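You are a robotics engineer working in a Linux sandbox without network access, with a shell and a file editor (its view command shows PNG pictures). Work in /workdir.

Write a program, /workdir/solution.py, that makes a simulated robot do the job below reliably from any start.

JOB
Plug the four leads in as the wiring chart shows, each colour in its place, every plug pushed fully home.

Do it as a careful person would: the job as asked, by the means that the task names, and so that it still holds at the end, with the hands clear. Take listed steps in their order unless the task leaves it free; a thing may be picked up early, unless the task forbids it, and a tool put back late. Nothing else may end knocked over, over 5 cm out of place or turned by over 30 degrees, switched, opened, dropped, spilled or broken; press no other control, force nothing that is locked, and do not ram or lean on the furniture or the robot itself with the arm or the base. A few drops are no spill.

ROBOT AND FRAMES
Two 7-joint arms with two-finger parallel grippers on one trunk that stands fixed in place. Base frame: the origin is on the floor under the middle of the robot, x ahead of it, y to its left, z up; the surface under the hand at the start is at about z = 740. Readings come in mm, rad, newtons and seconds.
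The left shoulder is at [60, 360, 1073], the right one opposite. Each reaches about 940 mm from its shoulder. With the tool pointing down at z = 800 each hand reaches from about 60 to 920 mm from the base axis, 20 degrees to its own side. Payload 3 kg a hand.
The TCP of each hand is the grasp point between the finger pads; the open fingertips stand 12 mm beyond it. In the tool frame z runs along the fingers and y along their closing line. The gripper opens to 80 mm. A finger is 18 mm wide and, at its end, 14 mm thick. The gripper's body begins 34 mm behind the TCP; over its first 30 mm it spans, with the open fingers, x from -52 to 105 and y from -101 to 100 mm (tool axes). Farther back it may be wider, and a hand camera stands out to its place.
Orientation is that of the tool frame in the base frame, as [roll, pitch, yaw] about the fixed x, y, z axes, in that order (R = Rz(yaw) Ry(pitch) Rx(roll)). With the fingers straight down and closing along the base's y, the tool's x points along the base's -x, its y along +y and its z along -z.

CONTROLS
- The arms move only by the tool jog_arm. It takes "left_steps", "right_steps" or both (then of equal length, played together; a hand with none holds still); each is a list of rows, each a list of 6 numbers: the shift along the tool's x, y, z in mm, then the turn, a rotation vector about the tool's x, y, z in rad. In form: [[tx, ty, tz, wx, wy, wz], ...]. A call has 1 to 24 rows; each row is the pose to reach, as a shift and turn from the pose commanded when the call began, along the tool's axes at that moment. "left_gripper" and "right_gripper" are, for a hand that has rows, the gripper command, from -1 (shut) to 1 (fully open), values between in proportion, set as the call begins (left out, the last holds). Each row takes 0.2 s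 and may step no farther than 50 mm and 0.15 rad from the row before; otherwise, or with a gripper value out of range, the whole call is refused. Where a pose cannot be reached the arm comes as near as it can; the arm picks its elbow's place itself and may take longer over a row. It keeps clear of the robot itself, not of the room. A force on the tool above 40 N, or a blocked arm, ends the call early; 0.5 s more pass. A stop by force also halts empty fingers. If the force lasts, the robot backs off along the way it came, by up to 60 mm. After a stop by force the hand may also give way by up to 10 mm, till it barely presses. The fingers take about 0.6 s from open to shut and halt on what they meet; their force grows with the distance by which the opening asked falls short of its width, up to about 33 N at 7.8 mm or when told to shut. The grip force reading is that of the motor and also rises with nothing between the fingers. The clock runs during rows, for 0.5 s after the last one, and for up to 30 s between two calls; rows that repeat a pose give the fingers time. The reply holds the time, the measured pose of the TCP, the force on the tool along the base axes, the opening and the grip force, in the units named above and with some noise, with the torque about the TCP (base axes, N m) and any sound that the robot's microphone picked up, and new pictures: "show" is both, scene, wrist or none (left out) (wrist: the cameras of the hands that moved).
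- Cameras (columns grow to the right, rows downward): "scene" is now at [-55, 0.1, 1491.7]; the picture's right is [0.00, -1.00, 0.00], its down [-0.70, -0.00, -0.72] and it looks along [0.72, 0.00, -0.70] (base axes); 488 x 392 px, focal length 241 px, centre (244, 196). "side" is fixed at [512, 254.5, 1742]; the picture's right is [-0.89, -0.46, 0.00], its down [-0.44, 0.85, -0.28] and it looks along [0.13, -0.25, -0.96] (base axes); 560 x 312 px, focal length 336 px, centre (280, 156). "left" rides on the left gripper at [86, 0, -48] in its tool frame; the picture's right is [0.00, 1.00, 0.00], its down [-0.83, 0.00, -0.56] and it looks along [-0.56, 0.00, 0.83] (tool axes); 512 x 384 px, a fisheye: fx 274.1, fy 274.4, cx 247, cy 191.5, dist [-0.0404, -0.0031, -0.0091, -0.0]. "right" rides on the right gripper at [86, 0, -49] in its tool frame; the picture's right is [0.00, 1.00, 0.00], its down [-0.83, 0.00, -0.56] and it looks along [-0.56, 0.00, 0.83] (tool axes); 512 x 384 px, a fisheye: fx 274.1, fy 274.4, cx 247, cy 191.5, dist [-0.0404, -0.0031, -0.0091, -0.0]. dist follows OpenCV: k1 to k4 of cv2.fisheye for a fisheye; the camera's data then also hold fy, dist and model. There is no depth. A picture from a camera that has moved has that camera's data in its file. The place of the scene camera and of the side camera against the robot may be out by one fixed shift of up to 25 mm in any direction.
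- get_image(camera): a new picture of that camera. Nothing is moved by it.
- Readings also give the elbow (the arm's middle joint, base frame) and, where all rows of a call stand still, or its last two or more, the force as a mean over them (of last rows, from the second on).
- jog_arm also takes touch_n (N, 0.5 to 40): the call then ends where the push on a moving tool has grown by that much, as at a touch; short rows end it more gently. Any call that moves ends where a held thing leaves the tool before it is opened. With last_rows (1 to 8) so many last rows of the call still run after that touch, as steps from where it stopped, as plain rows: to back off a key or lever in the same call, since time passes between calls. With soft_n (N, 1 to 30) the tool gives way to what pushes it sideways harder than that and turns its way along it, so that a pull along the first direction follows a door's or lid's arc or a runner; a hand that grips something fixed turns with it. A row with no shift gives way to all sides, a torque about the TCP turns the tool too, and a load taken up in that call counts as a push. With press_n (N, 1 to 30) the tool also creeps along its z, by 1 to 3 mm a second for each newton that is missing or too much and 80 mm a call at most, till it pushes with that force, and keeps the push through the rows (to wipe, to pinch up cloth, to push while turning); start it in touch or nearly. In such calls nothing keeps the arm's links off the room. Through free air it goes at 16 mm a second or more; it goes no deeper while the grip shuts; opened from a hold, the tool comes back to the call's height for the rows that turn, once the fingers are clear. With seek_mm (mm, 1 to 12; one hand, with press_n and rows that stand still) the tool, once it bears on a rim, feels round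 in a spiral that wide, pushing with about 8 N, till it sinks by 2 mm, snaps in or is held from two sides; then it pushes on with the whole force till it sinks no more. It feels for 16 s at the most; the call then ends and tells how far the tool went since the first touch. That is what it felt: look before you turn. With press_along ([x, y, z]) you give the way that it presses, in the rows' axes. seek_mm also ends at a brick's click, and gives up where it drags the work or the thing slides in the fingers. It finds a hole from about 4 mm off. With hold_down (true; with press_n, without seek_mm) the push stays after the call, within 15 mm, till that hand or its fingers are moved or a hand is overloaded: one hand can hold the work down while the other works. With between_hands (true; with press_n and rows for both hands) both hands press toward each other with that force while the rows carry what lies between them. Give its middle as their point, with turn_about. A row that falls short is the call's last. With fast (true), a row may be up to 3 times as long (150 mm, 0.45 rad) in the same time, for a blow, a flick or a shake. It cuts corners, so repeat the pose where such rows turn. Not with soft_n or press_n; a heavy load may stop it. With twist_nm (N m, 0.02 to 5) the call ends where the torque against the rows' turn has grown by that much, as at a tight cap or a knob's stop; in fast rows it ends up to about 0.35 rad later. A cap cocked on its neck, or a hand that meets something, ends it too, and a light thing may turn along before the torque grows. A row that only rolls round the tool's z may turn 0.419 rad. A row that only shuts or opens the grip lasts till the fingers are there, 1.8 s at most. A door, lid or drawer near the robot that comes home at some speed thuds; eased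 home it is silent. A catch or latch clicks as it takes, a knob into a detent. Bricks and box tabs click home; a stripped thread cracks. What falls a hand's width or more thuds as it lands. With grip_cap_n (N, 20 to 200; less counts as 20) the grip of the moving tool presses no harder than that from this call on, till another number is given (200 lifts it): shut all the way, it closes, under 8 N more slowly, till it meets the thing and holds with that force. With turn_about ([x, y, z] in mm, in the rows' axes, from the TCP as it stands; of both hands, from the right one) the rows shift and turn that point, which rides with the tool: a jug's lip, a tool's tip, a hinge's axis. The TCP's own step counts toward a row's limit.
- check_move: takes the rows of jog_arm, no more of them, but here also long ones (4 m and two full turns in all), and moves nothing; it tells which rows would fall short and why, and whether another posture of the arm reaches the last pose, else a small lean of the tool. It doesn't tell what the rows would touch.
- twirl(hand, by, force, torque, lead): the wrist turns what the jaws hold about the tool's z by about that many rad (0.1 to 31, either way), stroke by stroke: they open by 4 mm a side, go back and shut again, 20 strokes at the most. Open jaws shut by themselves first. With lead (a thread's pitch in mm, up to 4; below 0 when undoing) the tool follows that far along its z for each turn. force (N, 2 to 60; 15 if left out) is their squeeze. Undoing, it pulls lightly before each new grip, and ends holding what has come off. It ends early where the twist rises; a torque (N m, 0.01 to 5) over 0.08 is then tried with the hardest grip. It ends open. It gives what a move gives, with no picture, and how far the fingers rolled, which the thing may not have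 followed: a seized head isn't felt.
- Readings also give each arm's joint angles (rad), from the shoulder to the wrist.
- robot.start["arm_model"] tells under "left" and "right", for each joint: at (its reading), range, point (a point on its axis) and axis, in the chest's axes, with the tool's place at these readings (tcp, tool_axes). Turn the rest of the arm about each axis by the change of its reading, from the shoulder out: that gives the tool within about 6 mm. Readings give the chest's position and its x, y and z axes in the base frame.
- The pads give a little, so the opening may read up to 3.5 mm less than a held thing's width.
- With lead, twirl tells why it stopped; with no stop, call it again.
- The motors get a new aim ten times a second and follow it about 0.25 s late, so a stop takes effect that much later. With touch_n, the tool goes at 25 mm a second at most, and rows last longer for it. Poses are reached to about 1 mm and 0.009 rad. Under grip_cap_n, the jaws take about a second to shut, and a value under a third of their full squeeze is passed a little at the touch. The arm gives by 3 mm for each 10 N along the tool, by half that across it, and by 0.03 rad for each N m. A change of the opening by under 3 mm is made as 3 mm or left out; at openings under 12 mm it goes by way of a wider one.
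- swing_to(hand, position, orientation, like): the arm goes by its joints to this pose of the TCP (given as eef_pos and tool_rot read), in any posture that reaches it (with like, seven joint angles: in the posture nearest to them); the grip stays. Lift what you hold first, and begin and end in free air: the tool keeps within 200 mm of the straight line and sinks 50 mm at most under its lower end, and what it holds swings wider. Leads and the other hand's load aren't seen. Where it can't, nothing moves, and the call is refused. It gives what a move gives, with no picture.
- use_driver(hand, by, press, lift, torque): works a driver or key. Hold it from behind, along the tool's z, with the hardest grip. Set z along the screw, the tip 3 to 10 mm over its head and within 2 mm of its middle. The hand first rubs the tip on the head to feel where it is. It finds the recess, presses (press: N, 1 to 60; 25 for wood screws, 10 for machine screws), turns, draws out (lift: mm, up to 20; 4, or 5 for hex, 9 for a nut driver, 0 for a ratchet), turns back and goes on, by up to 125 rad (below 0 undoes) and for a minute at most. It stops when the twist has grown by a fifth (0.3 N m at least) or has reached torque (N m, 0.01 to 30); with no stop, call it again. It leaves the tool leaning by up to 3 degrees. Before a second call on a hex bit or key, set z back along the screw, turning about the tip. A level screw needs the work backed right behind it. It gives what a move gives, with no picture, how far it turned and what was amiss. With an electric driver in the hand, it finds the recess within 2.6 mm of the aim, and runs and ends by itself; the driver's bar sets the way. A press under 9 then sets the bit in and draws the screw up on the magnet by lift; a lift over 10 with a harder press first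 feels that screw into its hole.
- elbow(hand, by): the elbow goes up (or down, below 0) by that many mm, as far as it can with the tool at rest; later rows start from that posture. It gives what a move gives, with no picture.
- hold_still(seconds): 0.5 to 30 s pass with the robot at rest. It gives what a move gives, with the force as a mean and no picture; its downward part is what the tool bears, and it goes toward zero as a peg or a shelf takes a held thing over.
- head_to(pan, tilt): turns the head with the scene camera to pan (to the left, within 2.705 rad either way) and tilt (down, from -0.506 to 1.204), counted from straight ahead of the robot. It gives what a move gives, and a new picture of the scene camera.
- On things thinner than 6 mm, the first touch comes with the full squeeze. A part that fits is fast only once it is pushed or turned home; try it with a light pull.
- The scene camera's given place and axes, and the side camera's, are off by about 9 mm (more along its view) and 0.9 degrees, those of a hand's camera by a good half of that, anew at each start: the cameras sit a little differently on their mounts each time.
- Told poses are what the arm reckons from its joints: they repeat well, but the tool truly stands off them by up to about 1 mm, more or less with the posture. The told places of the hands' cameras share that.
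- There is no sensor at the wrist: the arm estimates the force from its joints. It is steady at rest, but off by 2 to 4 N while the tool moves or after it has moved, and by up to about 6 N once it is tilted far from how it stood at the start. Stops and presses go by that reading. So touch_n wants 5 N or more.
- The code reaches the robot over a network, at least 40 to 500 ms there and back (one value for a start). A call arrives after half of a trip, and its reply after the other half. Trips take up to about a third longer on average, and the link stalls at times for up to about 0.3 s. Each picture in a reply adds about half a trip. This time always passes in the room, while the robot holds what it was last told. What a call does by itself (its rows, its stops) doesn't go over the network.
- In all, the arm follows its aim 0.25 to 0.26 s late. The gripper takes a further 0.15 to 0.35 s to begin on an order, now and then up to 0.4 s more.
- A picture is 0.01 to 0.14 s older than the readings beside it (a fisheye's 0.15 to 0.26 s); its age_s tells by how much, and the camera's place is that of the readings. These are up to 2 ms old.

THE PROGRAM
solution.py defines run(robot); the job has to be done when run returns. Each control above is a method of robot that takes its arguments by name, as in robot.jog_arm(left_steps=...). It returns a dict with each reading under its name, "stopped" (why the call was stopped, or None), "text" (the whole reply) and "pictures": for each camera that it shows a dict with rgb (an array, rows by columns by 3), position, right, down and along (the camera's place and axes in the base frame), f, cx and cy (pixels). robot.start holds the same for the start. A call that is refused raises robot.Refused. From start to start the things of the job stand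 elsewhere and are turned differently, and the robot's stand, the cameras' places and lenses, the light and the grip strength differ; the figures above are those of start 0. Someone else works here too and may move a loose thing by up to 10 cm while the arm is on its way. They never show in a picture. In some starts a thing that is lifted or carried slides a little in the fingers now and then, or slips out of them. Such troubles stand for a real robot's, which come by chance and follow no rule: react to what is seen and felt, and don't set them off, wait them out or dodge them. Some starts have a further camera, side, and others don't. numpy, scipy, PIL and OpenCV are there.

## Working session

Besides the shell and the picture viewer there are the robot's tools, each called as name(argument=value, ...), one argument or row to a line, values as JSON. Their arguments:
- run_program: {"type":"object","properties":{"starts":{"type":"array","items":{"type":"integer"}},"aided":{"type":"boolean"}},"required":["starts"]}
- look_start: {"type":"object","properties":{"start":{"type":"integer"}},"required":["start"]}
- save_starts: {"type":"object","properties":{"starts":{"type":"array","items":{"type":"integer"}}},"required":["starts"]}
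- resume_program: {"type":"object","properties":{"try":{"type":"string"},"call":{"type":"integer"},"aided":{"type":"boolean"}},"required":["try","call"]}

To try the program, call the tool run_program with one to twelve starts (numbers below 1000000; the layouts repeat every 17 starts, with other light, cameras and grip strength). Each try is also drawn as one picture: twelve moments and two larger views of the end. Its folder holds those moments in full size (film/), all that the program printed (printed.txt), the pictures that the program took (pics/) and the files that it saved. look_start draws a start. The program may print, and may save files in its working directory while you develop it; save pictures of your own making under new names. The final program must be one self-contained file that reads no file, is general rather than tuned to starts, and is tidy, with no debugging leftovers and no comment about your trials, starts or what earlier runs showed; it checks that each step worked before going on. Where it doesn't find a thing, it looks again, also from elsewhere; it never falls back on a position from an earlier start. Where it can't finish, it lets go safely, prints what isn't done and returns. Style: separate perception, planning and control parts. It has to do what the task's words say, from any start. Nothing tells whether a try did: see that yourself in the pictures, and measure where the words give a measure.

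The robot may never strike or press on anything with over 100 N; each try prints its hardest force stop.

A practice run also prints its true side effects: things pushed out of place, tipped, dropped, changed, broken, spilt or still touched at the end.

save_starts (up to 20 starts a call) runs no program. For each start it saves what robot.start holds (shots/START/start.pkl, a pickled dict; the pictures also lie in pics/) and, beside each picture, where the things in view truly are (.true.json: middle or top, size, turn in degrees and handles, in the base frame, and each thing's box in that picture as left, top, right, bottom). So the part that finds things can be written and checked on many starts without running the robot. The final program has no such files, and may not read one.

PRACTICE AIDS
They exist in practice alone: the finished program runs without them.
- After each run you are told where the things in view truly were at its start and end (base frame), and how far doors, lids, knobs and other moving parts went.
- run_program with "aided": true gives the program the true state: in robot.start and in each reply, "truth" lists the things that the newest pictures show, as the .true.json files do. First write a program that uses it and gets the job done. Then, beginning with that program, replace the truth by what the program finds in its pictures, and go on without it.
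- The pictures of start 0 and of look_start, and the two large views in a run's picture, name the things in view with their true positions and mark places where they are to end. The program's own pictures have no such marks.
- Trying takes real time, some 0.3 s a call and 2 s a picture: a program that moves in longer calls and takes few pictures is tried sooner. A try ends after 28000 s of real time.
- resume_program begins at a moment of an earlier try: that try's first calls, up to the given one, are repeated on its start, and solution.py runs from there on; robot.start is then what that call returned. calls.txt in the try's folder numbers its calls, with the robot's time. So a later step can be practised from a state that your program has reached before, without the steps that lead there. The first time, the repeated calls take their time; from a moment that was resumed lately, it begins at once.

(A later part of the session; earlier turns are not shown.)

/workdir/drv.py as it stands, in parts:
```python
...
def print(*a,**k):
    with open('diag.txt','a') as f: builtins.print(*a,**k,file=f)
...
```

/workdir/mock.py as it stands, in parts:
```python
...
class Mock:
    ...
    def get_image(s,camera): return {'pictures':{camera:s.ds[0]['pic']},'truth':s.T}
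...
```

```bash
cd /workdir && ls && python3 build.py x && wc -l solution.py && cat parts/p7_job.py
```

```text
__pycache__
ab.py
ba0.pkl
ba0.py
build.py
cache_hold.py
dev.py
dev13.py
dg.py
dl.py
drv.py
drvf.py
ed.py
ev_hold.py
ev_leads.py
ex.py
ex1.py
exb.py
faults.json
hd.py
hold.pkl
land.py
land2.py
leads.pkl
lg.py
lib0.py
marks.pkl
mock.py
mont.py
montage.py
mounts.pkl
mounts_old.pkl
mv.py
mv2.py
o1.txt
o2.txt
p2d_hold_draft.py
parts
parts_021
parts_023
parts_024
parts_026
parts_028
pics
rb.py
res.py
runs
shots
shs.py
shw.py
sol.py
solution.py
start0
strips.py
t1.py
t2.py
t_ba.py
t_ba2.py
t_bias.py
t_chart.py
t_chart2.py
t_chart3.py
t_en.py
t_leads.py
t_ly.py
t_marks.py
t_mk.py
t_p2.py
t_plan.py
t_stand.py
t_stand2.py
t_tip.py
t_tip2.py
t_tr.py
t_tr2.py
t_tr3.py
tb.py
tip.pkl
tr.py
tt.py
use_drv.sh
v
2063 solution.py


class Handler:
    """Carries out one plan: takes the plug up and plugs it in, or lays it elsewhere."""
    PUSH = 25.0                     # N
    # Shifts of the hand for looking at a plug: toward the camera's side, sideways, up.
    PEEKS = ((0, 0, 0), (-35, 55, 35), (45, 0, 60), (-35, -55, 35), (-70, 0, 90))

    def __init__(self, rig, scout, planner, plan):
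        self.rig, self.scout, self.planner, self.bench = rig, scout, planner, planner.bench
        self.plan, self.hand, self.colour = plan, plan.hand, plan.colour
        self.hold = plan.grip.hold()
        self.snaps = rig.snaps

    def run(self):
        key = self.colour, self.plan.grip, self.hand
        self.planner.failures[key] += 1
        pose = self.aim()
        self.planner.failures[key] += 1
        try:
            self.pick(pose)
            self.carry()
            if self.plan.socket:
                self.plug_in()
            else:
                self.set_down(self.plan.poses["rest"])
                self.planner.laid.append((self.colour, self.plan.poses["rest"].position))
        except Setback:
            self.put_back()
            raise
        self.planner.failures.clear()

    def holds_plug(self, askew=False):
        return self.plan.grip.thickness - 3.0 < self.rig.width(self.hand) < 2 * BARREL_RADIUS + (8.0 if askew else 1.5)

    def check_hold(self, askew=False):
        if not self.holds_plug(askew):
            raise Setback(f"the {self.colour} plug has slipped from the fingers")

    def socket_shift(self):
        """How far the socket has been found to lie from where it was planned."""
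        planned = self.plan.grip.hold().in_base(self.plan.poses["seat"]).middle
        return at_height(self.bench.place(self.plan.socket) - planned, 0.0)

    def sightings(self):
        """Looks at the plug from around the route's beginning, where the hand's shadow may hide
        it, until it has been seen twice. Gives pairs of the plug and the eye."""
        look, known, seen = self.plan.poses["look"], self.plan.plug, []
        for shift in self.PEEKS:
            pose = look.shifted(rotation(yaw_of(look.axes[:, 0]) * UP) @ shift)
            if len(seen) < 2 and self.planner.routes(self.hand, [look, pose]):
                if any(shift):
                    self.rig.line(self.hand, pose, step=30.0)
                view, old = self.rig.look(self.hand), self.bench.loose[self.colour]
                note_devices(self.bench, view, known.middle, 0.0)
                self.scout.note(view)
                seen += [(plug, view.position) for plug in self.bench.loose[self.colour]
                         if not any(plug is other for other in old) and plug.is_like(known)][:1]
        return seen

    def aim(self):
        """Brings the open hand over the plug, and gives the pose at which to grip it."""
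        plan, loose = self.plan, self.bench.loose
        self.scout.begin(plan.route)
        self.rig.grip(self.hand, 80.0)
        seen = self.sightings()
        plug = placed_in_height(seen) if seen else None
        loose[self.colour] = [other for other in loose[self.colour] if not other.is_like(plan.plug)]
        if plug is None:
            raise Setback(f"the {self.colour} plug is not where it was")
        loose[self.colour].append(plug)
        if plan.socket and np.linalg.norm(self.socket_shift()) > 15.0:
            raise Setback(f"{plan.socket[0]} has been moved")
        if not self.planner.can_grip(self.colour, plug, plan.grip, slack=2.0):
            raise Setback(f"the {self.colour} plug lies otherwise than was thought")
        pose = plan.grip.pose(plug)
        self.rig.jog(self.hand, plan.poses["look"], step=30.0)
        self.rig.grip(self.hand, plan.grip.opening)
        self.rig.jog(self.hand, pose.shifted(40.0 * UP))
        return pose

    def pick(self, pose):
        rig, hand = self.rig, self.hand
        self.touch_down(pose)
        rig.grip(hand, 0.0)
        self.bench.loose[self.colour] = []
        if not self.holds_plug(askew=True):
            raise Setback(f"the fingers missed the {self.colour} plug")
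        if self.holds_plug() and self.plan.socket and not self.bench.anchors(self.colour):
            gauge_camera(rig.look(hand), self.colour, self.hold)
        rig.jog(hand, self.plan.poses["lifted"])

    def touch_down(self, pose):
        """Lowers the hand to this pose, or until the fingers touch the table."""
        self.rig.jog(self.hand, pose.shifted(20.0 * UP))
        self.rig.line(self.hand, pose.shifted(-2.0 * UP), step=2.0, touch_n=6.0)

    def carry(self):
        for name, pose in self.plan.poses.items():
            if name in ("raised", "carried", "lowered", "sight", "over"):
                self.bench.cords[self.colour] = at_height(pose.position, LYING_Z)[None]
                self.rig.follow(self.plan.route, pose)
                if name == "carried":
                    self.rig.wait(1.5)          # for the hanging end to swing less
                self.check_hold(askew=True)

    def set_down(self, pose):
        self.touch_down(pose)
        self.rig.grip(self.hand, OPENING)
        self.rig.jog(self.hand, pose.shifted(50.0 * UP))
        self.bench.cords[self.colour] = at_height(pose.position, LYING_Z)[None]

    def put_back(self):
        """After a setback: lays what is still held where it came from, and withdraws."""
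        if 2.0 < self.rig.width(self.hand) < OPENING - 5.0:
            with suppress(Setback):
                self.rig.follow(self.plan.route.reversed(), self.plan.poses["above"])
                self.set_down(self.plan.poses["grip"])
                return
        self.let_go()

    def let_go(self):
        self.rig.grip(self.hand, OPENING)
        here = self.rig.pose(self.hand)
        self.rig.line(self.hand, here.shifted(-70.0 * here.axes[:, 2]))

    def look_at_socket(self, views, trust):
        """Adds a picture of the held plug. Tells whether it shows the socket's box."""
        self.check_hold()
        views.append(self.rig.look(self.hand))
        seen = note_devices(self.bench, views[-1], self.bench.place(self.plan.socket), trust)
        return any(name == self.plan.socket[0] for name, _ in seen)

    def sight(self):
        """Finds where the socket is and how the plug sits in the fingers."""
        poses, views = self.plan.poses, []
        for shift in ((0, 0, 0), (-20, 35, 15), (-20, -35, 15), (-40, 0, 50)):
            self.rig.jog(self.hand, poses["sight"].shifted(self.socket_shift() + shift))
            if self.look_at_socket(views, 0.4):
                break
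        else:
            raise Unseen(self.plan.socket[0])
        if np.linalg.norm(self.socket_shift()) > 25.0:
            raise Setback(f"{self.plan.socket[0]} has been moved")
        for name in ("nearer", "nearest"):
            self.rig.follow(self.plan.route, poses[name])
            self.look_at_socket(views, 0.25)
        hold = held_plug(views[-3:], self.colour, self.plan.grip.hold())
        if hold is None:
            raise Setback(f"the {self.colour} plug does not sit well in the fingers")
        self.hold = hold

    def depth(self):
        """How far the tip of the held plug is below the top of the boxes."""
        return DECK_Z - self.hold.in_base(self.rig.pose(self.hand)).point(PIN_END)[2]

    def enter(self, miss):
        """Brings the tip of the pin into the socket, aiming so far beyond it. Tells if it is in."""
        rig, hand, socket = self.rig, self.hand, self.plan.socket
        ending = self.planner.entering(self.plan, self.hold, rig.posture(hand), miss)
        if ending is None:
            self.planner.daring = 1.0
            ending = self.planner.entering(self.plan, self.hold, rig.posture(hand), miss)
        if ending is None:
            raise Setback(f"the hand has no room at {' '.join(socket)}")
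        rig.follow(ending.route, ending.poses["hover"])
        self.check_hold()
        rig.line(hand, ending.poses["hover"].shifted(-20.0 * UP), step=2.0, touch_n=10.0)
        if self.depth() < 6.0 and not rig.press(hand, np.zeros((1, 6)), 12.0, self.hold.axis, seek_mm=7.0)["stopped"]:
            return False
        return self.depth() > 6.0

    def rock(self, angle, count, force):
        """Pushes the plug in its socket while tilting it to and fro."""
        rows = np.outer(angle * np.sin(np.linspace(0.0, 2 * np.pi, count + 1)[1:]), np.eye(6)[4])
        pivot = self.hold.point(PIN_END - self.depth() / 2)
        self.rig.press(self.hand, rows, force, self.hold.axis, turn_about=pivot.tolist())

    def push(self):
        seat = self.rig.pose(self.hand).shifted((self.depth() - PIN_DEPTH - 9.0) * UP)
        self.rig.line(self.hand, seat, step=2.0, touch_n=self.PUSH + 3.0)

    def push_home(self):
        """Pushes, and frees the plug if it binds. Tells whether it was heard to snap in."""
        self.push()
        for angle in (0.0, 0.08, 0.0, 0.12):
            if self.snapped() or self.depth() > PIN_DEPTH + 3.0:
                break
            if angle:
                self.rock(angle, 24, self.PUSH)
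            else:
                self.rig.press(self.hand, np.zeros((1, 6)), self.PUSH, self.hold.axis, seek_mm=3.0)
        if self.snapped() and not self.rig.reading["stopped"]:
            self.rock(0.02, 10, self.PUSH - 4.0)
        return self.snapped()

    def snapped(self):
        return self.rig.snaps > self.snaps

    def lift_out(self):
        """Draws the plug out of its socket. Tells whether it came without a pull."""
        free = self.rig.pose(self.hand).shifted((self.depth() + 12.0) * UP)
        self.rig.line(self.hand, self.rig.pose(self.hand))
        return not self.rig.line(self.hand, free, step=3.0, touch_n=6.0)["stopped"]

    def plug_in(self):
        socket = self.plan.socket
        for miss in (0.0, -4.0, 4.0):
            self.sight()
            if self.enter(miss) and self.push_home() or not self.lift_out():
                break
        else:
            raise Setback(f"the {self.colour} plug does not go into {' '.join(socket)}")
        if not self.snapped():
            self.push()
            self.bench.proud[socket] = max(PIN_DEPTH - self.depth(), 0.0)
        self.bench.plugged.add(socket)
        self.bench.cords[self.colour] = np.zeros((0, 3))
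        self.leave()

    def leave(self):
        """Lets go of the plug in its socket, and looks whether it stands there and is home."""
        self.let_go()
        height = standing_height(self.rig.look(self.hand), self.colour, self.bench.place(self.plan.socket))
        if height is None or height > PROUD:
            self.scout.inspect(self.colour)

    def reseat(self):
        """Takes a new grip on the plug that stands in the socket, and pushes it again."""
        self.scout.begin(self.plan.route)
        self.rig.grip(self.hand, OPENING)
        try:
            self.rig.jog(self.hand, self.plan.poses["grip"], step=8.0)
            self.rig.grip(self.hand, 0.0)
            if self.holds_plug():
                self.push()
                self.rock(0.04, 16, self.PUSH)
        finally:
            self.leave()


class Job:
    """Goes on with the best step that is open, until all plugs are in and have been looked over."""
    MOST_STEPS = 45

    def __init__(self, robot):
        self.rig = Rig(robot)
        self.bench = Bench()
        self.scout = Scout(self.rig, self.bench)
        self.planner = Planner(self.bench, self.rig.models)
        self.steps = 0
        self.missing = set()        # the colours that have been looked for in vain

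    def handler(self, plan):
        return Handler(self.rig, self.scout, self.planner, plan)

    def choose(self):
        for daring, colour in itertools.product((0.0, 0.5, 1.0), self.planner.order()):
            if not self.bench.loose[colour] and colour not in self.missing and not self.scout.search(colour):
                self.missing.add(colour)
            plan = self.planner.next_step(colour, daring)
            if plan is not None:
                return plan
        return None

    def step(self):
        if self.bench.proud:
            socket = next(iter(self.bench.proud))
            plan = self.planner.reseating(socket)
            del self.bench.proud[socket]
            if plan is not None:
                self.handler(plan).reseat()
        elif (plan := self.choose()) is not None:
            self.handler(plan).run()
        else:
            self.steps += 10
            self.planner.failures.clear()
            self.missing.clear()
            for colour in self.bench.unfinished():
                self.bench.loose[colour] = []
            raise Setback("no plug can be taken")

    def work(self):
        while (self.bench.unfinished() or self.bench.proud) and self.steps < self.MOST_STEPS:
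            self.steps += 1
            try:
                self.step()
            except Setback as setback:
                print(f"Setback: {setback}")
                if isinstance(setback, Unseen):
                    self.scout.locate(setback.name)

    def faults(self):
        bench = self.bench
        if not bench.wiring:
            return ["no lead is plugged in"]
        empty = [(colour, socket) for colour in bench.wiring for socket in bench.open_ends(colour)]
        return ([f"no {colour} plug is in {' '.join(socket)}" for colour, socket in empty]
                + [f"the plug in {' '.join(socket)} is not fully home" for socket in bench.proud])

    def run(self):
        try:
            self.scout.survey()
            for _ in range(3):
                self.work()
                for colour in self.bench.wiring:
                    self.scout.inspect(colour)
                if not self.faults():
                    break
        except Setback as setback:
            print(f"Setback: {setback}")
        for hand in HANDS:
            with suppress(Setback):
                self.scout.park(hand)
        faults = self.faults()
        print("Not done: " + "; ".join(faults) if faults else "All leads are plugged in as the chart shows.")


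def run(robot):
    Job(robot).run()
```

```bash
cd /workdir && cat parts/p5_rig.py && ls runs | tail -20 && ls runs/028_start30600 && tail -25 runs/028_start30600/calls.txt | cut -c1-250; cat runs/028_start30600/printed.txt
```

```text
# ======================================================================================
# Control
# ======================================================================================

class Setback(Exception):
    """A step did not work out; the job goes on from a fresh look."""


class Refusal(Setback):
    """The robot refused a call and did not move."""


class Unseen(Setback):
    """A box was not seen in its place."""

    def __init__(self, name):
        super().__init__(f"{name} is not where it was")
        self.name = name


class Rig:
    """Moves the robot, takes pictures and keeps the latest readings."""
    GIVE = 0.4                      # mm by which the tool stays behind its aim for each newton

    def __init__(self, robot):
        self.robot = robot
        self.reading = robot.start
        self.snaps = 0              # how many have been heard so far
        self.models = {hand: ArmModel(robot.start, hand) for hand in HANDS}
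        self.aims = {hand: self.pose(hand) for hand in HANDS}       # the poses last commanded
        self.cameras = {hand: Camera(robot.start["pictures"][hand], self.pose(hand)) for hand in HANDS}

    def pose(self, hand):
        return Pose(np.array(self.reading[f"{hand}_eef_pos"]),
                    Rotation.from_euler("xyz", self.reading[f"{hand}_tool_rot"]).as_matrix())

    def posture(self, hand):
        return np.array(self.reading[f"{hand}_joint angles"])

    def width(self, hand):
        return self.reading[f"{hand}_width"]

    def force(self, hand):
        return np.array(self.reading[f"{hand}_contact_force"])

    def _call(self, control, **arguments):
        try:
            self.reading = getattr(self.robot, control)(**arguments)
        except self.robot.Refused as refusal:
            raise Refusal(f"{control} was refused: {refusal}") from refusal
        self.snaps += "snap" in self.reading["text"]
        return self.reading

    def _rows(self, hand, rows, **options):
        return self._call("jog_arm", **{f"{hand}_steps": np.asarray(rows, float).tolist()}, **options)

    def wait(self, seconds):
        self._call("hold_still", seconds=seconds)

    def look(self, hand):
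        picture = self.robot.get_image(camera=hand)["pictures"][hand]
        return View(picture, self.cameras[hand], self.pose(hand), self.width(hand))

    def grip(self, hand, opening):
        if abs(self.width(hand) - opening) > 2.0:
            self._rows(hand, np.zeros((1, 6)), **{f"{hand}_gripper": float(opening / 40.0 - 1.0)})

    def line(self, hand, goal, step=20.0, **options):
        """A straight move in steps of at most so many mm, as far as it gets."""
        here = self.aims[hand]
        count = min(here.steps_to(goal, step, 0.12), max(24, here.steps_to(goal, 48.0, 0.14)))
        whole = np.r_[here.to_tool(goal.position), rotation_vector(here.axes.T @ goal.axes)]
        reply = self._rows(hand, np.outer(np.arange(1, count + 1) / count, whole), **options)
        self.aims[hand] = self.pose(hand) if reply["stopped"] else goal
        return reply

    def press(self, hand, rows, force, along, **options):
        """Plays the rows while the tool presses along this direction of its own."""
        reply = self._rows(hand, rows, press_n=force, press_along=along.tolist(), **options)
        pose = self.pose(hand)
        self.aims[hand] = pose if reply["stopped"] else pose.shifted(self.GIVE * force * pose.axes @ along)
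        return reply

    def jog(self, hand, goal, step=20.0):
        """A straight move through free air."""
        if not self.line(hand, goal, step)["stopped"] and self.pose(hand).steps_to(goal, 3.5, 0.03) > 1:
            self.aims[hand] = self.pose(hand)
            self.line(hand, goal, step)
        self._confirm(hand, goal)

    def swing(self, hand, goal, posture):
        """A move by the joints."""
        angles = Rotation.from_matrix(goal.axes).as_euler("xyz")
        self._call("swing_to", hand=hand, position=goal.position.tolist(),
                   orientation=angles.tolist(), like=posture.tolist())
        self.aims[hand] = self.pose(hand) if self.reading["stopped"] else goal
        self._confirm(hand, goal)

    def _confirm(self, hand, goal):
        if self.reading["stopped"]:
            raise Setback(self.reading["stopped"])
        if self.pose(hand).steps_to(goal, 8.0, 0.06) > 1:
            self.aims[hand] = self.pose(hand)
            raise Setback(f"the {hand} hand fell short of its goal")

    def follow(self, route, until):
        """Goes along the route, up to the given pose of it, in moves that hardly leave it."""
        hand, last = route.hand, route.index(until)
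        at = route.nearest(self.pose(hand), last)
        while at < last:
            end = self.models[hand].stride(route, at, last)
            try:
                self.swing(hand, route.poses[end], route.postures[end])
            except Refusal:
                for pose in route.poses[at + 1:end + 1]:
                    self.jog(hand, pose)
            at = end

    def travel(self, route, blocks, cords):
        """Goes through free air to the beginning of the route; if need be, it draws back first."""
        if not self._transit(route, blocks, cords):
            self.line(route.hand, self.pose(route.hand).shifted(100.0 * UP - 50.0 * level(0.0)))
            if not self._transit(route, blocks, cords):
                raise Setback(f"there is no free way for the {route.hand} arm")

    def _transit(self, route, blocks, cords):
        hand, model = route.hand, self.models[route.hand]
        for refused in range(6):
            ways = model.transits(self.posture(hand), route.postures[0], blocks, cords, self.width(hand))
            way = next(itertools.islice(ways, refused, None), None)
            if way is None:
                break
            with suppress(Refusal):
                for posture in way[:-1]:
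                    self.swing(hand, model.pose_at(posture), posture)
                self.swing(hand, route.poses[0], route.postures[0])
                return True
        return False
027_start211
027_start212
027_start213
027_start217
027_start219
028_start30600
028_start32930
028_start35260
028_start37590
028_start39920
028_start42250
028_start44580
028_start46910
028_start49240
028_start51570
028_start53900
028_start56230
029_start30600
029_start39920
029_start49240
calls.txt
film
film.png
pics
printed.txt
solution.py
360 630.3 s jog_arm
361 631.8 s jog_arm
362 632.0 s get_image
363 634.2 s swing_to
364 636.4 s swing_to
365 638.6 s swing_to
366 640.9 s swing_to
367 643.3 s swing_to
368 646.3 s swing_to
369 646.5 s get_image
370 649.1 s swing_to
371 650.9 s swing_to
372 651.1 s get_image
373 653.7 s swing_to
374 655.5 s swing_to
375 655.8 s get_image
376 658.8 s swing_to
377 661.8 s swing_to
378 664.6 s swing_to
379 667.0 s swing_to
380 669.4 s swing_to
381 670.9 s jog_arm
382 671.0 s get_image
383 674.1 s swing_to
384 676.5 s swing_to
All leads are plugged in as the chart shows.
```

```bash
cd /workdir && cat parts/p6_scout.py && cat drv.py use_drv.sh
```

```text
class Scout:
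    """Takes the hand cameras around and keeps the bench up to date with what they see."""
    UNSURVEYED = [Block(np.array([950.0, 0.0, TABLE_Z]), (250.0, 600.0, 120.0)),
                  Block(np.array([1080.0, 0.0, TABLE_Z]), (170.0, 600.0, 290.0))]
    # Views of the left hand, mirrored for the right: x, y, distance, yaw, slant, camera ahead.
    SURVEY = ((620, 300, 380, 0.0, 0.2, False), (740, 290, 320, 0.3, 0.5, False), (700, 200, 300, 0.0, 0.0, True),
              (720, 80, 300, -0.8, 0.7, False), (620, 50, 380, 0.0, 0.2, False))
    # Views of the chart: distance, how far to the left of its middle, slant.
    READING = ((460, 0, 1.0), (330, 90, 1.1), (330, -90, 1.1), (340, 110, 1.2), (340, -110, 1.2),
               (350, 0, 1.1), (290, 100, 1.0), (290, -100, 1.0))

    def __init__(self, rig, bench):
        self.rig, self.bench = rig, bench
        self.parked = set()

    def blocks(self):
        return self.bench.blocks() if self.bench.devices else self.UNSURVEYED

    def route_to(self, hand, pose):
        """The arm's best posture for this pose, as a route; or None."""
        if hand_room([pose], self.blocks(), 80.0) < 10.0:
            return None
        return min(self.rig.models[hand].routes([pose], self.blocks()), default=None,
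                   key=lambda route: route.cost + 0.5 * np.linalg.norm(route.postures[0] - self.rig.posture(hand)))

    def park(self, hand):
        if hand not in self.parked:
            route = self.route_to(hand, parked_pose(hand))
            if route is None:
                raise Setback(f"the {hand} arm has no room to wait in")
            self.rig.travel(route, self.blocks(), self.bench.cord_blocks())
            self.parked.add(hand)

    def begin(self, route):
        """Brings a hand to the beginning of its route, with the other one out of the way."""
        self.park(HANDS[route.hand == "left"])
        self.parked.discard(route.hand)
        self.rig.travel(route, self.blocks(), self.bench.cord_blocks())

    def view_from(self, pose, hands=HANDS):
        """A picture from this pose by whichever hand gets there best, or None."""
        routes = [route for hand in hands if (route := self.route_to(hand, pose))]
        for route in sorted(routes, key=lambda route: route.cost + 3.0 * (route.hand in self.parked)):
            with suppress(Setback):
                self.begin(route)
                self.rig.grip(route.hand, 80.0)
                return self.rig.look(route.hand)
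        return None

    def survey(self):
        """Finds the boxes and the leads, and reads the chart."""
        bench, wiring = self.bench, None
        for shift in ((0.0, 0.0), (50.0, 60.0), (-40.0, -40.0)):
            views = self.find_devices(*shift)
            wiring = wiring or bench.devices and self.read_chart()
            if wiring and all(name in bench.devices for ends in wiring.values() for name, _ in ends):
                bench.wiring = wiring
                for view in sorted(views, key=lambda view: -view.axes[2, 2]):
                    self.note(view)
                return
        raise Setback("not all boxes were found" if wiring else "the chart could not be read")

    def find_devices(self, ahead, aside):
        """Looks over the table, calibrates the cameras and notes the boxes. Gives the views."""
        views, marks, self.bench.devices = [], [], {}
        for hand, (x, y, distance, yaw, slant, camera_ahead) in itertools.product(HANDS[::-1], self.SURVEY):
            target = np.array([x + ahead, SIDE[hand] * (y + aside), DECK_Z])
            view = self.view_from(viewing_pose(target, distance, SIDE[hand] * yaw, slant, camera_ahead), [hand])
            if view is not None:
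                if view.camera.cast is None:
                    view.camera.cast = table_cast(view, target - 60.0 * level(0.0))
                views.append(view)
                marks += find_marks(view, np.array([770.0 + ahead, target[1], 0.0]), 640.0, BOX_YAWS)
        groups = group_marks(marks)
        if groups:
            calibrate(groups)
        self.bench.devices = {device_name(views, device): device for device in assemble_devices(groups)}
        return views

    def read_chart(self):
        """The two sockets of each colour, as the chart behind the boxes has them; or None."""
        middle, fields = at_height(self.bench.middle() + 230.0 * level(0.0), TABLE_Z + 155.0), {}
        for distance, left, slant in self.READING:
            view = self.view_from(viewing_pose(middle - left * CHART_RIGHT, distance, 0.0, slant))
            bars = chart_bars(view, middle) if view is not None else {}
            if len(bars) == len(COLOURS):
                middle = np.mean(list(bars.values()), 0) + 25.0 * CHART_UP
                fields |= chart_fields(view, bars)
            if len(set(fields.values())) == 2 * len(COLOURS):
                return {colour: (fields[colour, -1], fields[colour, 1]) for colour in COLOURS}
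        return None

    def note(self, view):
        note_leads(self.bench, view, self.bench.unfinished())

    def search(self, colour):
        """Looks for the loose plugs of a lead, first where they are likely and then all over the table."""
        bench = self.bench
        targets = [anchor.middle - 110.0 * level(0.0) for anchor in bench.anchors(colour)]
        targets += [np.median(bench.cords[colour], 0)] if len(bench.cords[colour]) else []
        looks = list(itertools.product(targets, (0.0, 0.7, -0.7)))
        looks += [(bench.middle() + [-back, left, 0.0], 0.0) for back in (150, 330) for left in (390, 130, -130, -390)]
        for target, yaw in looks:
            view = self.view_from(viewing_pose(at_height(target, TABLE_Z), 300.0, yaw, 0.35))
            if view is not None:
                note_devices(bench, view, target, 0.0)
                self.note(view)
                if bench.loose[colour]:
                    return True
        return False

    def locate(self, name):
        """Looks for a box around the place where it was last seen."""
        for yaw, slant in ((0.0, 0.4), (0.6, 0.6), (-0.6, 0.6)):
            origin = self.bench.devices[name].origin
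            view = self.view_from(viewing_pose(origin, 300.0, yaw, slant))
            if view is not None and any(socket[0] == name for socket in note_devices(self.bench, view, origin, 1.0)):
                return

    def inspect(self, colour):
        """Looks whether the plugs of a lead still stand in their sockets, and are home."""
        bench = self.bench
        heights = {socket: [] for socket in bench.wiring[colour] if socket in bench.plugged}
        for yaw in (0.0, 0.5, -0.5):
            doubtful = [socket for socket, seen in heights.items() if min(seen, default=np.inf) > PROUD]
            if not doubtful:
                break
            middle = np.mean([bench.seated(socket).middle for socket in doubtful], 0)
            view = self.view_from(viewing_pose(middle, 240.0, yaw, 0.95))
            if view is not None:
                note_devices(bench, view, middle, 0.0)
                for socket in doubtful:
                    height = seated_height(bench, view, socket)
                    heights[socket] += [height] if height is not None else []
        for socket, seen in heights.items():
            if not seen:
                bench.plugged.discard(socket)
                bench.proud.pop(socket, None)
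            elif min(seen) > PROUD:
                bench.proud[socket] = np.median(seen)
"""aided driver: the real program with diagnostics from the truth"""
import sys,time
sys.path.insert(0,'/workdir')
import sol
from sol import *
from dev import Logged
from tb import NM,NAMES,WIR,true_plug
L=None
import builtins
def print(*a,**k):
    with open('diag.txt','a') as f: builtins.print(*a,**k,file=f)
def both(*a): print(*a); builtins.print(*a)
sol.print=both
def plugs(c): return [t for t in L.truth or [] if t['name']==c.lower()+' plug']
def near(c,p):
    T=plugs(c)
    return min(T,key=lambda t:np.linalg.norm(t['centre']-p)) if T else None
def true_socket(sock):
    for t in L.truth or []:
        if NM.get(t['name'])==sock[0]:
            y=np.radians(t['yaw']+90); return Device(NAMES.get(t['name'],'STROBE'),at_height(np.array(t['centre'])-42.5*level(y),784),y).socket(sock[1])
def tag(): return f'[c{L.n} d{L.npic-1}]'
def wrap(a): return (a+np.pi)%(2*np.pi)-np.pi
def r1(v): return np.round(v,1)
H=sol.Handler
class DevHandler(H):
    def aim(s):
        p=s.plan; ref=s.bench.anchors(s.colour)
        print(tag(),s.colour,'lean %.2f skew %.2f'%(p.grip.lean,p.grip.skew),p.socket or ('move',p.grip.camera_ahead,(p.poses['rest'].position-(ref[0].middle if ref else 0))[:2].round()),p.hand,'cost %.1f'%p.route.cost,'yaw %.2f'%yaw_of(list(p.poses.values())[-1].axes[:,2]),'daring',s.planner.daring,'t',L.last['time'])
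        G=H.aim(s); p=s.plan.plug; g=G.position; ax=level(yaw_of(G.axes[:,1]*(1 if p.axis@np.cross(G.axes[:,1],UP)>0 else -1))-np.pi/2-s.plan.grip.skew); p=Plug(at_height(g-GRIP_PLACE*s.plan.grip.lean/LEAN*ax,747 if g[2]<755 else g[2]),ax); t=near(s.colour,p.middle)
        if t:
            q=true_plug(t); d=np.array(t['centre'])-p.point(11)
            print('   aim',tag(),'err along %.1f across %.1f up %.1f yaw %.0f tilt %d'%(d@p.axis,d@np.cross(UP,p.axis),d[2],np.degrees(wrap(2*(yaw_of(q.axis)-yaw_of(p.axis)))/2),t['tilt']),*(['rel',(p.middle-ref[0].middle)[:2].round(),'dir %.0f'%np.degrees(yaw_of(p.axis))] if ref else []))
        return G
    def sight(s):
        try: H.sight(s)
        finally:
            if L.truth:
                t=near(s.colour,s.rig.pose(s.hand).position); pose=s.rig.pose(s.hand); ts=true_socket(s.plan.socket)
                if s.hold is not None and t:
                    print('   sight',tag(),'theta %.1f'%np.degrees(np.arctan2(s.hold.axis[0],s.hold.axis[2])),'true tilt',t['tilt'],'centre err',r1(pose.to_tool(t['centre'])-s.hold.point(11)),'socket err',None if ts is None else r1((s.bench.place(s.plan.socket)-ts)[:2]),'w',s.rig.width(s.hand))
    def push_home(s):
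        n=L.n; d=s.depth(); r=H.push_home(s)
        print('   push',tag(),'from %.1f'%d,'to %.1f'%s.depth(),'calls',L.n-n,r,s.rig.force(s.hand)); return r
    def enter(s,miss):
        n=L.n; r=H.enter(s,miss)
        if L.n-n>2 or not r: print('   enter calls',L.n-n,r,'depth %.1f'%s.depth())
        return r
    def plug_in(s):
        H.plug_in(s); t=near(s.colour,s.bench.place(s.plan.socket))
        if t: print('   end',tag(),t['centre'],t['tilt'])
sol.Handler=DevHandler
S=sol.Scout
class DevScout(S):
    def survey(s):
        S.survey(s); print(tag(),'wiring ok',s.bench.wiring==WIR,sorted(s.bench.devices,key=lambda n:-s.bench.devices[n].origin[1])==['PEDAL','CONTROL','STROBE 1','STROBE 2','STROBE 3']); import pickle; pickle.dump({h:c.mount for h,c in s.rig.cameras.items()},open('mounts.pkl','wb'))
sol.Scout=DevScout
SH=sol.standing_height; HS=[]
def sh(v,c,p):
    r=SH(v,c,p); HS.append(None if r is None else round(float(r),1)); return r
sol.standing_height=sh
class DevJob(sol.Job):
    def step(s):
        try: sol.Job.step(s)
        except Setback as e:
            s.fails=getattr(s,'fails',0)+(3 if 'no plug' in str(e) else 1)
            if s.fails>11: raise Stop(str(e))
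            print(tag(),end=' '); raise
class Stop(Exception): pass
def run(robot):
    global L
    L=Logged(robot); j=DevJob(L)
    try: j.run()
    except Stop as e: both('STOP',e)
    print('heights',HS)
    both('DONE',len(j.bench.plugged),'t',L.last['time'],'calls',L.n,'pics',L.npic)
    L.get_image(camera='scene')
cd /workdir && python3 build.py && printf 'import sys\nsys.path.insert(0,"/workdir")\nfrom drv import run\n' > solution.py && python3 -c "import drv"
```

```bash
cd /workdir && sed -n 345,364p runs/028_start30600/calls.txt; ls runs/028_start30600/pics | tail -20; cat dev.py
```

```text
345 606.4 s jog_arm
346 608.3 s jog_arm
347 609.9 s swing_to
348 611.6 s swing_to
349 613.3 s swing_to
350 614.2 s jog_arm
351 614.4 s get_image
352 615.8 s swing_to
353 616.0 s get_image
354 617.3 s swing_to
355 617.5 s get_image
356 619.3 s swing_to
357 622.0 s jog_arm
358 625.5 s jog_arm
359 628.2 s jog_arm
360 630.3 s jog_arm
361 631.8 s jog_arm
362 632.0 s get_image
363 634.2 s swing_to
364 636.4 s swing_to
386_right.json
386_right.png
388_right.json
388_right.png
401_right.json
401_right.png
403_right.json
403_right.png
405_right.json
405_right.png
412_right.json
412_right.png
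420_left.json
420_left.png
423_left.json
423_left.png
426_left.json
426_left.png
433_right.json
433_right.png
"""dev helpers: logging wrapper around the robot"""
import pickle,numpy as np,time
np.set_printoptions(precision=2,suppress=True,linewidth=170)
class Logged:
    def __init__(s,robot,verbose=True):
        s.r=robot; s.start=robot.start; s.Refused=robot.Refused; s.last=robot.start; s.n=0; s.truth=robot.start.get('truth'); s.f=open('log.txt','w'); s.npic=0
        pickle.dump({k:({c:{a:b for a,b in p.items() if a!='rgb'} for c,p in v.items()} if k=='pictures' else v) for k,v in robot.start.items()},open('start.pkl','wb'))
    def __getattr__(s,name):
        def f(**k):
            s.n+=1
            try: r=getattr(s.r,name)(**k)
            except s.Refused as e:
                print(s.n,name,'REFUSED',e,file=s.f,flush=True); raise
            if r.get('truth') is not None: s.truth=r['truth']
            if 'left_eef_pos' in r:
                s.last=r
                h=k.get('hand') or ('left' if 'left_steps' in k else 'right' if 'right_steps' in k else None)
                ex=[l[:500] for l in r['text'].split('\n') if not l.startswith(('left_','right_','chest','head ','time','left joints','right joints','stops so far','truth'))]
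                o={a:b for a,b in k.items() if a in('touch_n','press_n','seek_mm','left_gripper','right_gripper','soft_n')}
                if h: print(s.n,name,h[0],f"t={r['time']} p={r[h+'_eef_pos']} F={r[h+'_contact_force']} w={r[h+'_width']} q={np.array(r[h+'_joint angles'])}",
                    ('dq=%.2f'%np.abs(np.array(k['like'])-r[h+'_joint angles']).max()) if 'like' in k else '',o or '',ex or '',file=s.f,flush=True)
                else: print(s.n,name,r['time'],ex or '',file=s.f,flush=True)
            for c,p in (r.get('pictures') or {}).items():
                pickle.dump({'pic':p,'cam':c,'call':s.n,'truth':r.get('truth'),'state':{a:b for a,b in s.last.items() if a not in('pictures','text','truth','arm_model')}},open(f'd{s.npic}.pkl','wb'))
                print(s.n,name,c,f'd{s.npic}',file=s.f,flush=True); s.npic+=1
            return r
        return f
```

```bash
cd /workdir && cat > solution.py <<'EOF'
def run(robot):
    s=robot.start
    print(s['text'][:1500])
    r=robot.get_image(camera='right')
    print([t for t in (r.get('truth') or []) if 'green' in t['name'] or 'strobe' in t['name'].lower()])
EOF
cp runs/028_start30600/pics/412_right.png v/a.png
```

```text
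(no output)
```

resume_program(
  try="028_start30600",
  call=359,
  aided=true,
)

```text
start 30600: the program ran to its end; ended at 628 s after 1 calls; force stops 0; side effects: strobe is still touched; strobe green lead is still touched; picture: runs/030_start30600/film.png
truly, at the start (base frame, mm): yellow lead middle [558.0, 45.0, 743.0]; yellow plug middle [658.0, 97.0, 747.0], turned -94.0 degrees; yellow plug middle [649.0, -23.0, 747.0], turned -94.0 degrees; red lead middle [585.0, -362.0, 743.0]; red plug middle [672.0, -290.0, 747.0], turned -82.0 degrees; red plug middle [688.0, -409.0, 747.0], turned -82.0 degrees; blue lead middle [593.0, 311.0, 743.0]; blue plug middle [706.0, 320.0, 747.0], turned -117.0 degrees; blue plug middle [651.0, 214.0, 747.0], turned -117.0 degrees; green lead middle [552.0, -101.0, 743.0]; green plug middle [662.0, -76.0, 747.0], turned -109.0 degrees; green plug middle [623.0, -189.0, 747.0], turned -109.0 degrees; second strobe middle [859.0, -212.0, 799.0], turned -86.0 degrees; third strobe middle [861.0, -399.0, 799.0], turned -98.0 degrees; first strobe middle [841.0, -26.0, 799.0], turned -101.0 degrees
truly, at the end (base frame, mm): yellow lead middle [859.0, 260.0, 887.0]; yellow plug middle [828.0, 213.0, 792.0], turned 92.0 degrees; yellow plug middle [869.0, 325.0, 792.0], turned 57.0 degrees; red lead middle [815.0, 86.0, 888.0]; red plug middle [808.0, 22.0, 792.0], turned 120.0 degrees; red plug middle [816.0, 133.0, 792.0], turned 34.0 degrees; blue lead middle [785.0, -52.0, 805.0]; blue plug middle [652.0, -67.0, 750.0], turned -85.0 degrees; blue plug middle [792.0, -57.0, 797.0], turned 76.0 degrees; green lead middle [769.0, -238.0, 803.0]; green plug middle [820.0, -255.0, 792.0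], turned 131.0 degrees; green plug middle [689.0, -249.0, 747.0], turned 22.0 degrees; second strobe middle [859.0, -212.0, 799.0], turned -86.0 degrees; first strobe middle [842.0, -26.0, 799.0], turned -101.0 degrees; third strobe middle [861.0, -399.0, 799.0], turned -98.0 degrees; wiring chart middle [1034.0, -21.0, 882.0], turned -90.0 degrees
time: 628.1
left_eef_pos: [339.7, 640.0, 1130.0]
left_tool_rot: [-3.14, 0.002, 1.843]
left_contact_force: [0.3, -0.4, 1.4]
left_ft_torque: [-0.02, 0.07, -0.07]
left_width: 79.9
left_gripper_force: 0.1
left_joint angles: [-2.32, 1.428, 2.203, 2.307, -1.011, 1.916, -1.164]
left_elbow: [-99.8, 629.2, 1166.8]
right_eef_pos: [806.7, -175.4, 797.5]
right_tool_rot: [-3.141, 0.871, -2.993]
right_contact_force: [-3.2, -1.5, 21.5]
right_ft_torque: [0.17, -0.41, 0.02]
right_width: 0.0
right_gripper_force: 23.4
right_joint angles: [-0.398, 1.152, 0.735, 1.478, -2.302, 0.384, 1.709]
right_elbow: [371.0, -429.9, 1146.0]
right joints allow a turn about the tool's z of: [0.873, -6.283]
chest position: [-0.5, 0.0, 1073.1]
chest axes: [[1.0, 0.0, 0.0007], [0.0, 1.0, -0.0001], [-0.0007, 0.0001, 1.0]]
head pan, tilt: [-0.068, 0.775]
[{'name': 'green lead', 'centre': [769.0, -238.0, 803.0], 'corners': [[822.0, -254.0, 848.0], [808.0, -208.0, 848.0], [702.0, -282.0, 747.0], [707.0, -291.0, 747.0]], 'top_z': 861.0}, {'name': 'green plug', 'centre': [820.0, -255.0, 792.0], 'size': [14.0, 14.0, 76.0], 'yaw': 131.0, 'tilt': 0, 'foot_top_z': [754.0, 830.0]}, {'name': 'green plug', 'centre': [689.0, -249.0, 747.0], 'size': [14.0, 14.0, 76.0], 'yaw': 22.0, 'tilt': 90, 'foot_top_z': [739.0, 756.0]}, {'name': 'second strobe', 'centre': [859.0, -212.0, 799.0], 'size': [150.0, 145.0, 118.0], 'yaw': -86.0, 'tilt': 0, 'foot_top_z': [740.0, 858.0]}, {'name': 'first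 strobe', 'centre': [842.0, -26.0, 799.0], 'size': [150.0, 145.0, 118.0], 'yaw': -101.0, 'tilt': 0, 'foot_top_z': [740.0, 858.0]}, {'name': 'third strobe', 'centre': [861.0, -399.0, 799.0], 'size': [150.0, 145.0, 118.0], 'yaw': -98.0, 'tilt': 0, 'foot_top_z': [740.0, 858.0]}]
```

```bash
cd /workdir && python3 -c "
from PIL import Image
import glob
fs=['401_right','403_right','405_right','412_right','426_left','433_right']
ims=[Image.open(f'runs/028_start30600/pics/{f}.png') for f in fs]
W=Image.new('RGB',(512*3,384*2))
for i,m in enumerate(ims): W.paste(m,(512*(i%3),384*(i//3)))
W.save('v/a.png')"; ls runs/028_start30600/film; grep -n "def standing_height" -A32 parts/p2d_hold.py parts/p2c_leads.py parts/p4_plan.py | head -90; grep -n "PROUD" parts/*.py
```

```text
00_0s.png
01_23s.png
02_59s.png
03_86s.png
04_124s.png
05_156s.png
06_219s.png
07_281s.png
08_390s.png
09_486s.png
10_639s.png
11_677s.png
parts/p2d_hold.py:104:def standing_height(view, colour, place):
parts/p2d_hold.py-105-    """How far the plug of this colour in the socket at this place stands above home, or None.
parts/p2d_hold.py-106-    Both ends of the barrel count, since a cord may hang before one of them."""
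parts/p2d_hold.py-107-    step, sight = 0.5, place - view.position
parts/p2d_hold.py-108-    grid = plane_grid(place + 35.0 * UP, UP, level(yaw_of(sight) - np.pi / 2), 110.0, 20.0, step)
parts/p2d_hold.py-109-    bulge = -BARREL_RADIUS * sight[2] / np.linalg.norm(sight[:2])       # of its lower rim, seen from above
parts/p2d_hold.py-110-    inner, outer = round((2 * BARREL_HALF + bulge) / step) | 1, round(5.0 / step)
parts/p2d_hold.py-111-    pattern = np.r_[np.full(outer, -0.25 / outer), np.full(inner, 1.0 / inner), np.full(outer, -0.25 / outer)]
parts/p2d_hold.py-112-    scores = cv2.sepFilter2D(view.sample(tint(view, colour), grid), -1, np.full(19, 1 / 19), pattern).max(1)
parts/p2d_hold.py-113-    heights = grid[:, 0, 2] + bulge / 2 - SEATED_Z
parts/p2d_hold.py-114-    best = np.argmax(scores * (heights > -6.0) * (heights < PIN_DEPTH + 2.0))
parts/p2d_hold.py-115-    return heights[best] if scores[best] > 0.3 else None
parts/p2d_hold.py-116-
parts/p2d_hold.py-117-
parts/p2d_hold.py-118-def seated_height(bench, view, socket):
parts/p2d_hold.py-119-    """The standing_height of the plug in this socket. If it doesn't seem to be home, the box is
parts/p2d_hold.py-120-    looked for by its label with such a plug behind it, and is noted in its new place."""
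parts/p2d_hold.py-121-    colour, place = bench.colour_of(socket), bench.place(socket)
parts/p2d_hold.py-122-    height = standing_height(view, colour, place)
parts/p2d_hold.py-123-    if height is None or height > PROUD:
parts/p2d_hold.py-124-        for mark in find_marks(view, place, 300.0, BOX_YAWS, least=0.55):
parts/p2d_hold.py-125-            if mark.label == socket[1] and flat_distance(mark.place, place) > 8.0:
parts/p2d_hold.py-126-                there = standing_height(view, colour, mark.place)
parts/p2d_hold.py-127-                if there is not None and there < (height or np.inf):
parts/p2d_hold.py-128-                    move_device(bench.devices[socket[0]], [mark])
parts/p2d_hold.py-129-                    return there
parts/p2d_hold.py-130-    return height
parts/p1_base.py:41:PROUD = 5.0                         # a plug that seems to stand higher than this is not home
parts/p2d_hold.py:123:    if height is None or height > PROUD:
parts/p6_scout.py:127:            doubtful = [socket for socket, seen in heights.items() if min(seen, default=np.inf) > PROUD]
parts/p6_scout.py:141:            elif min(seen) > PROUD:
parts/p7_job.py:225:        if height is None or height > PROUD:
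```

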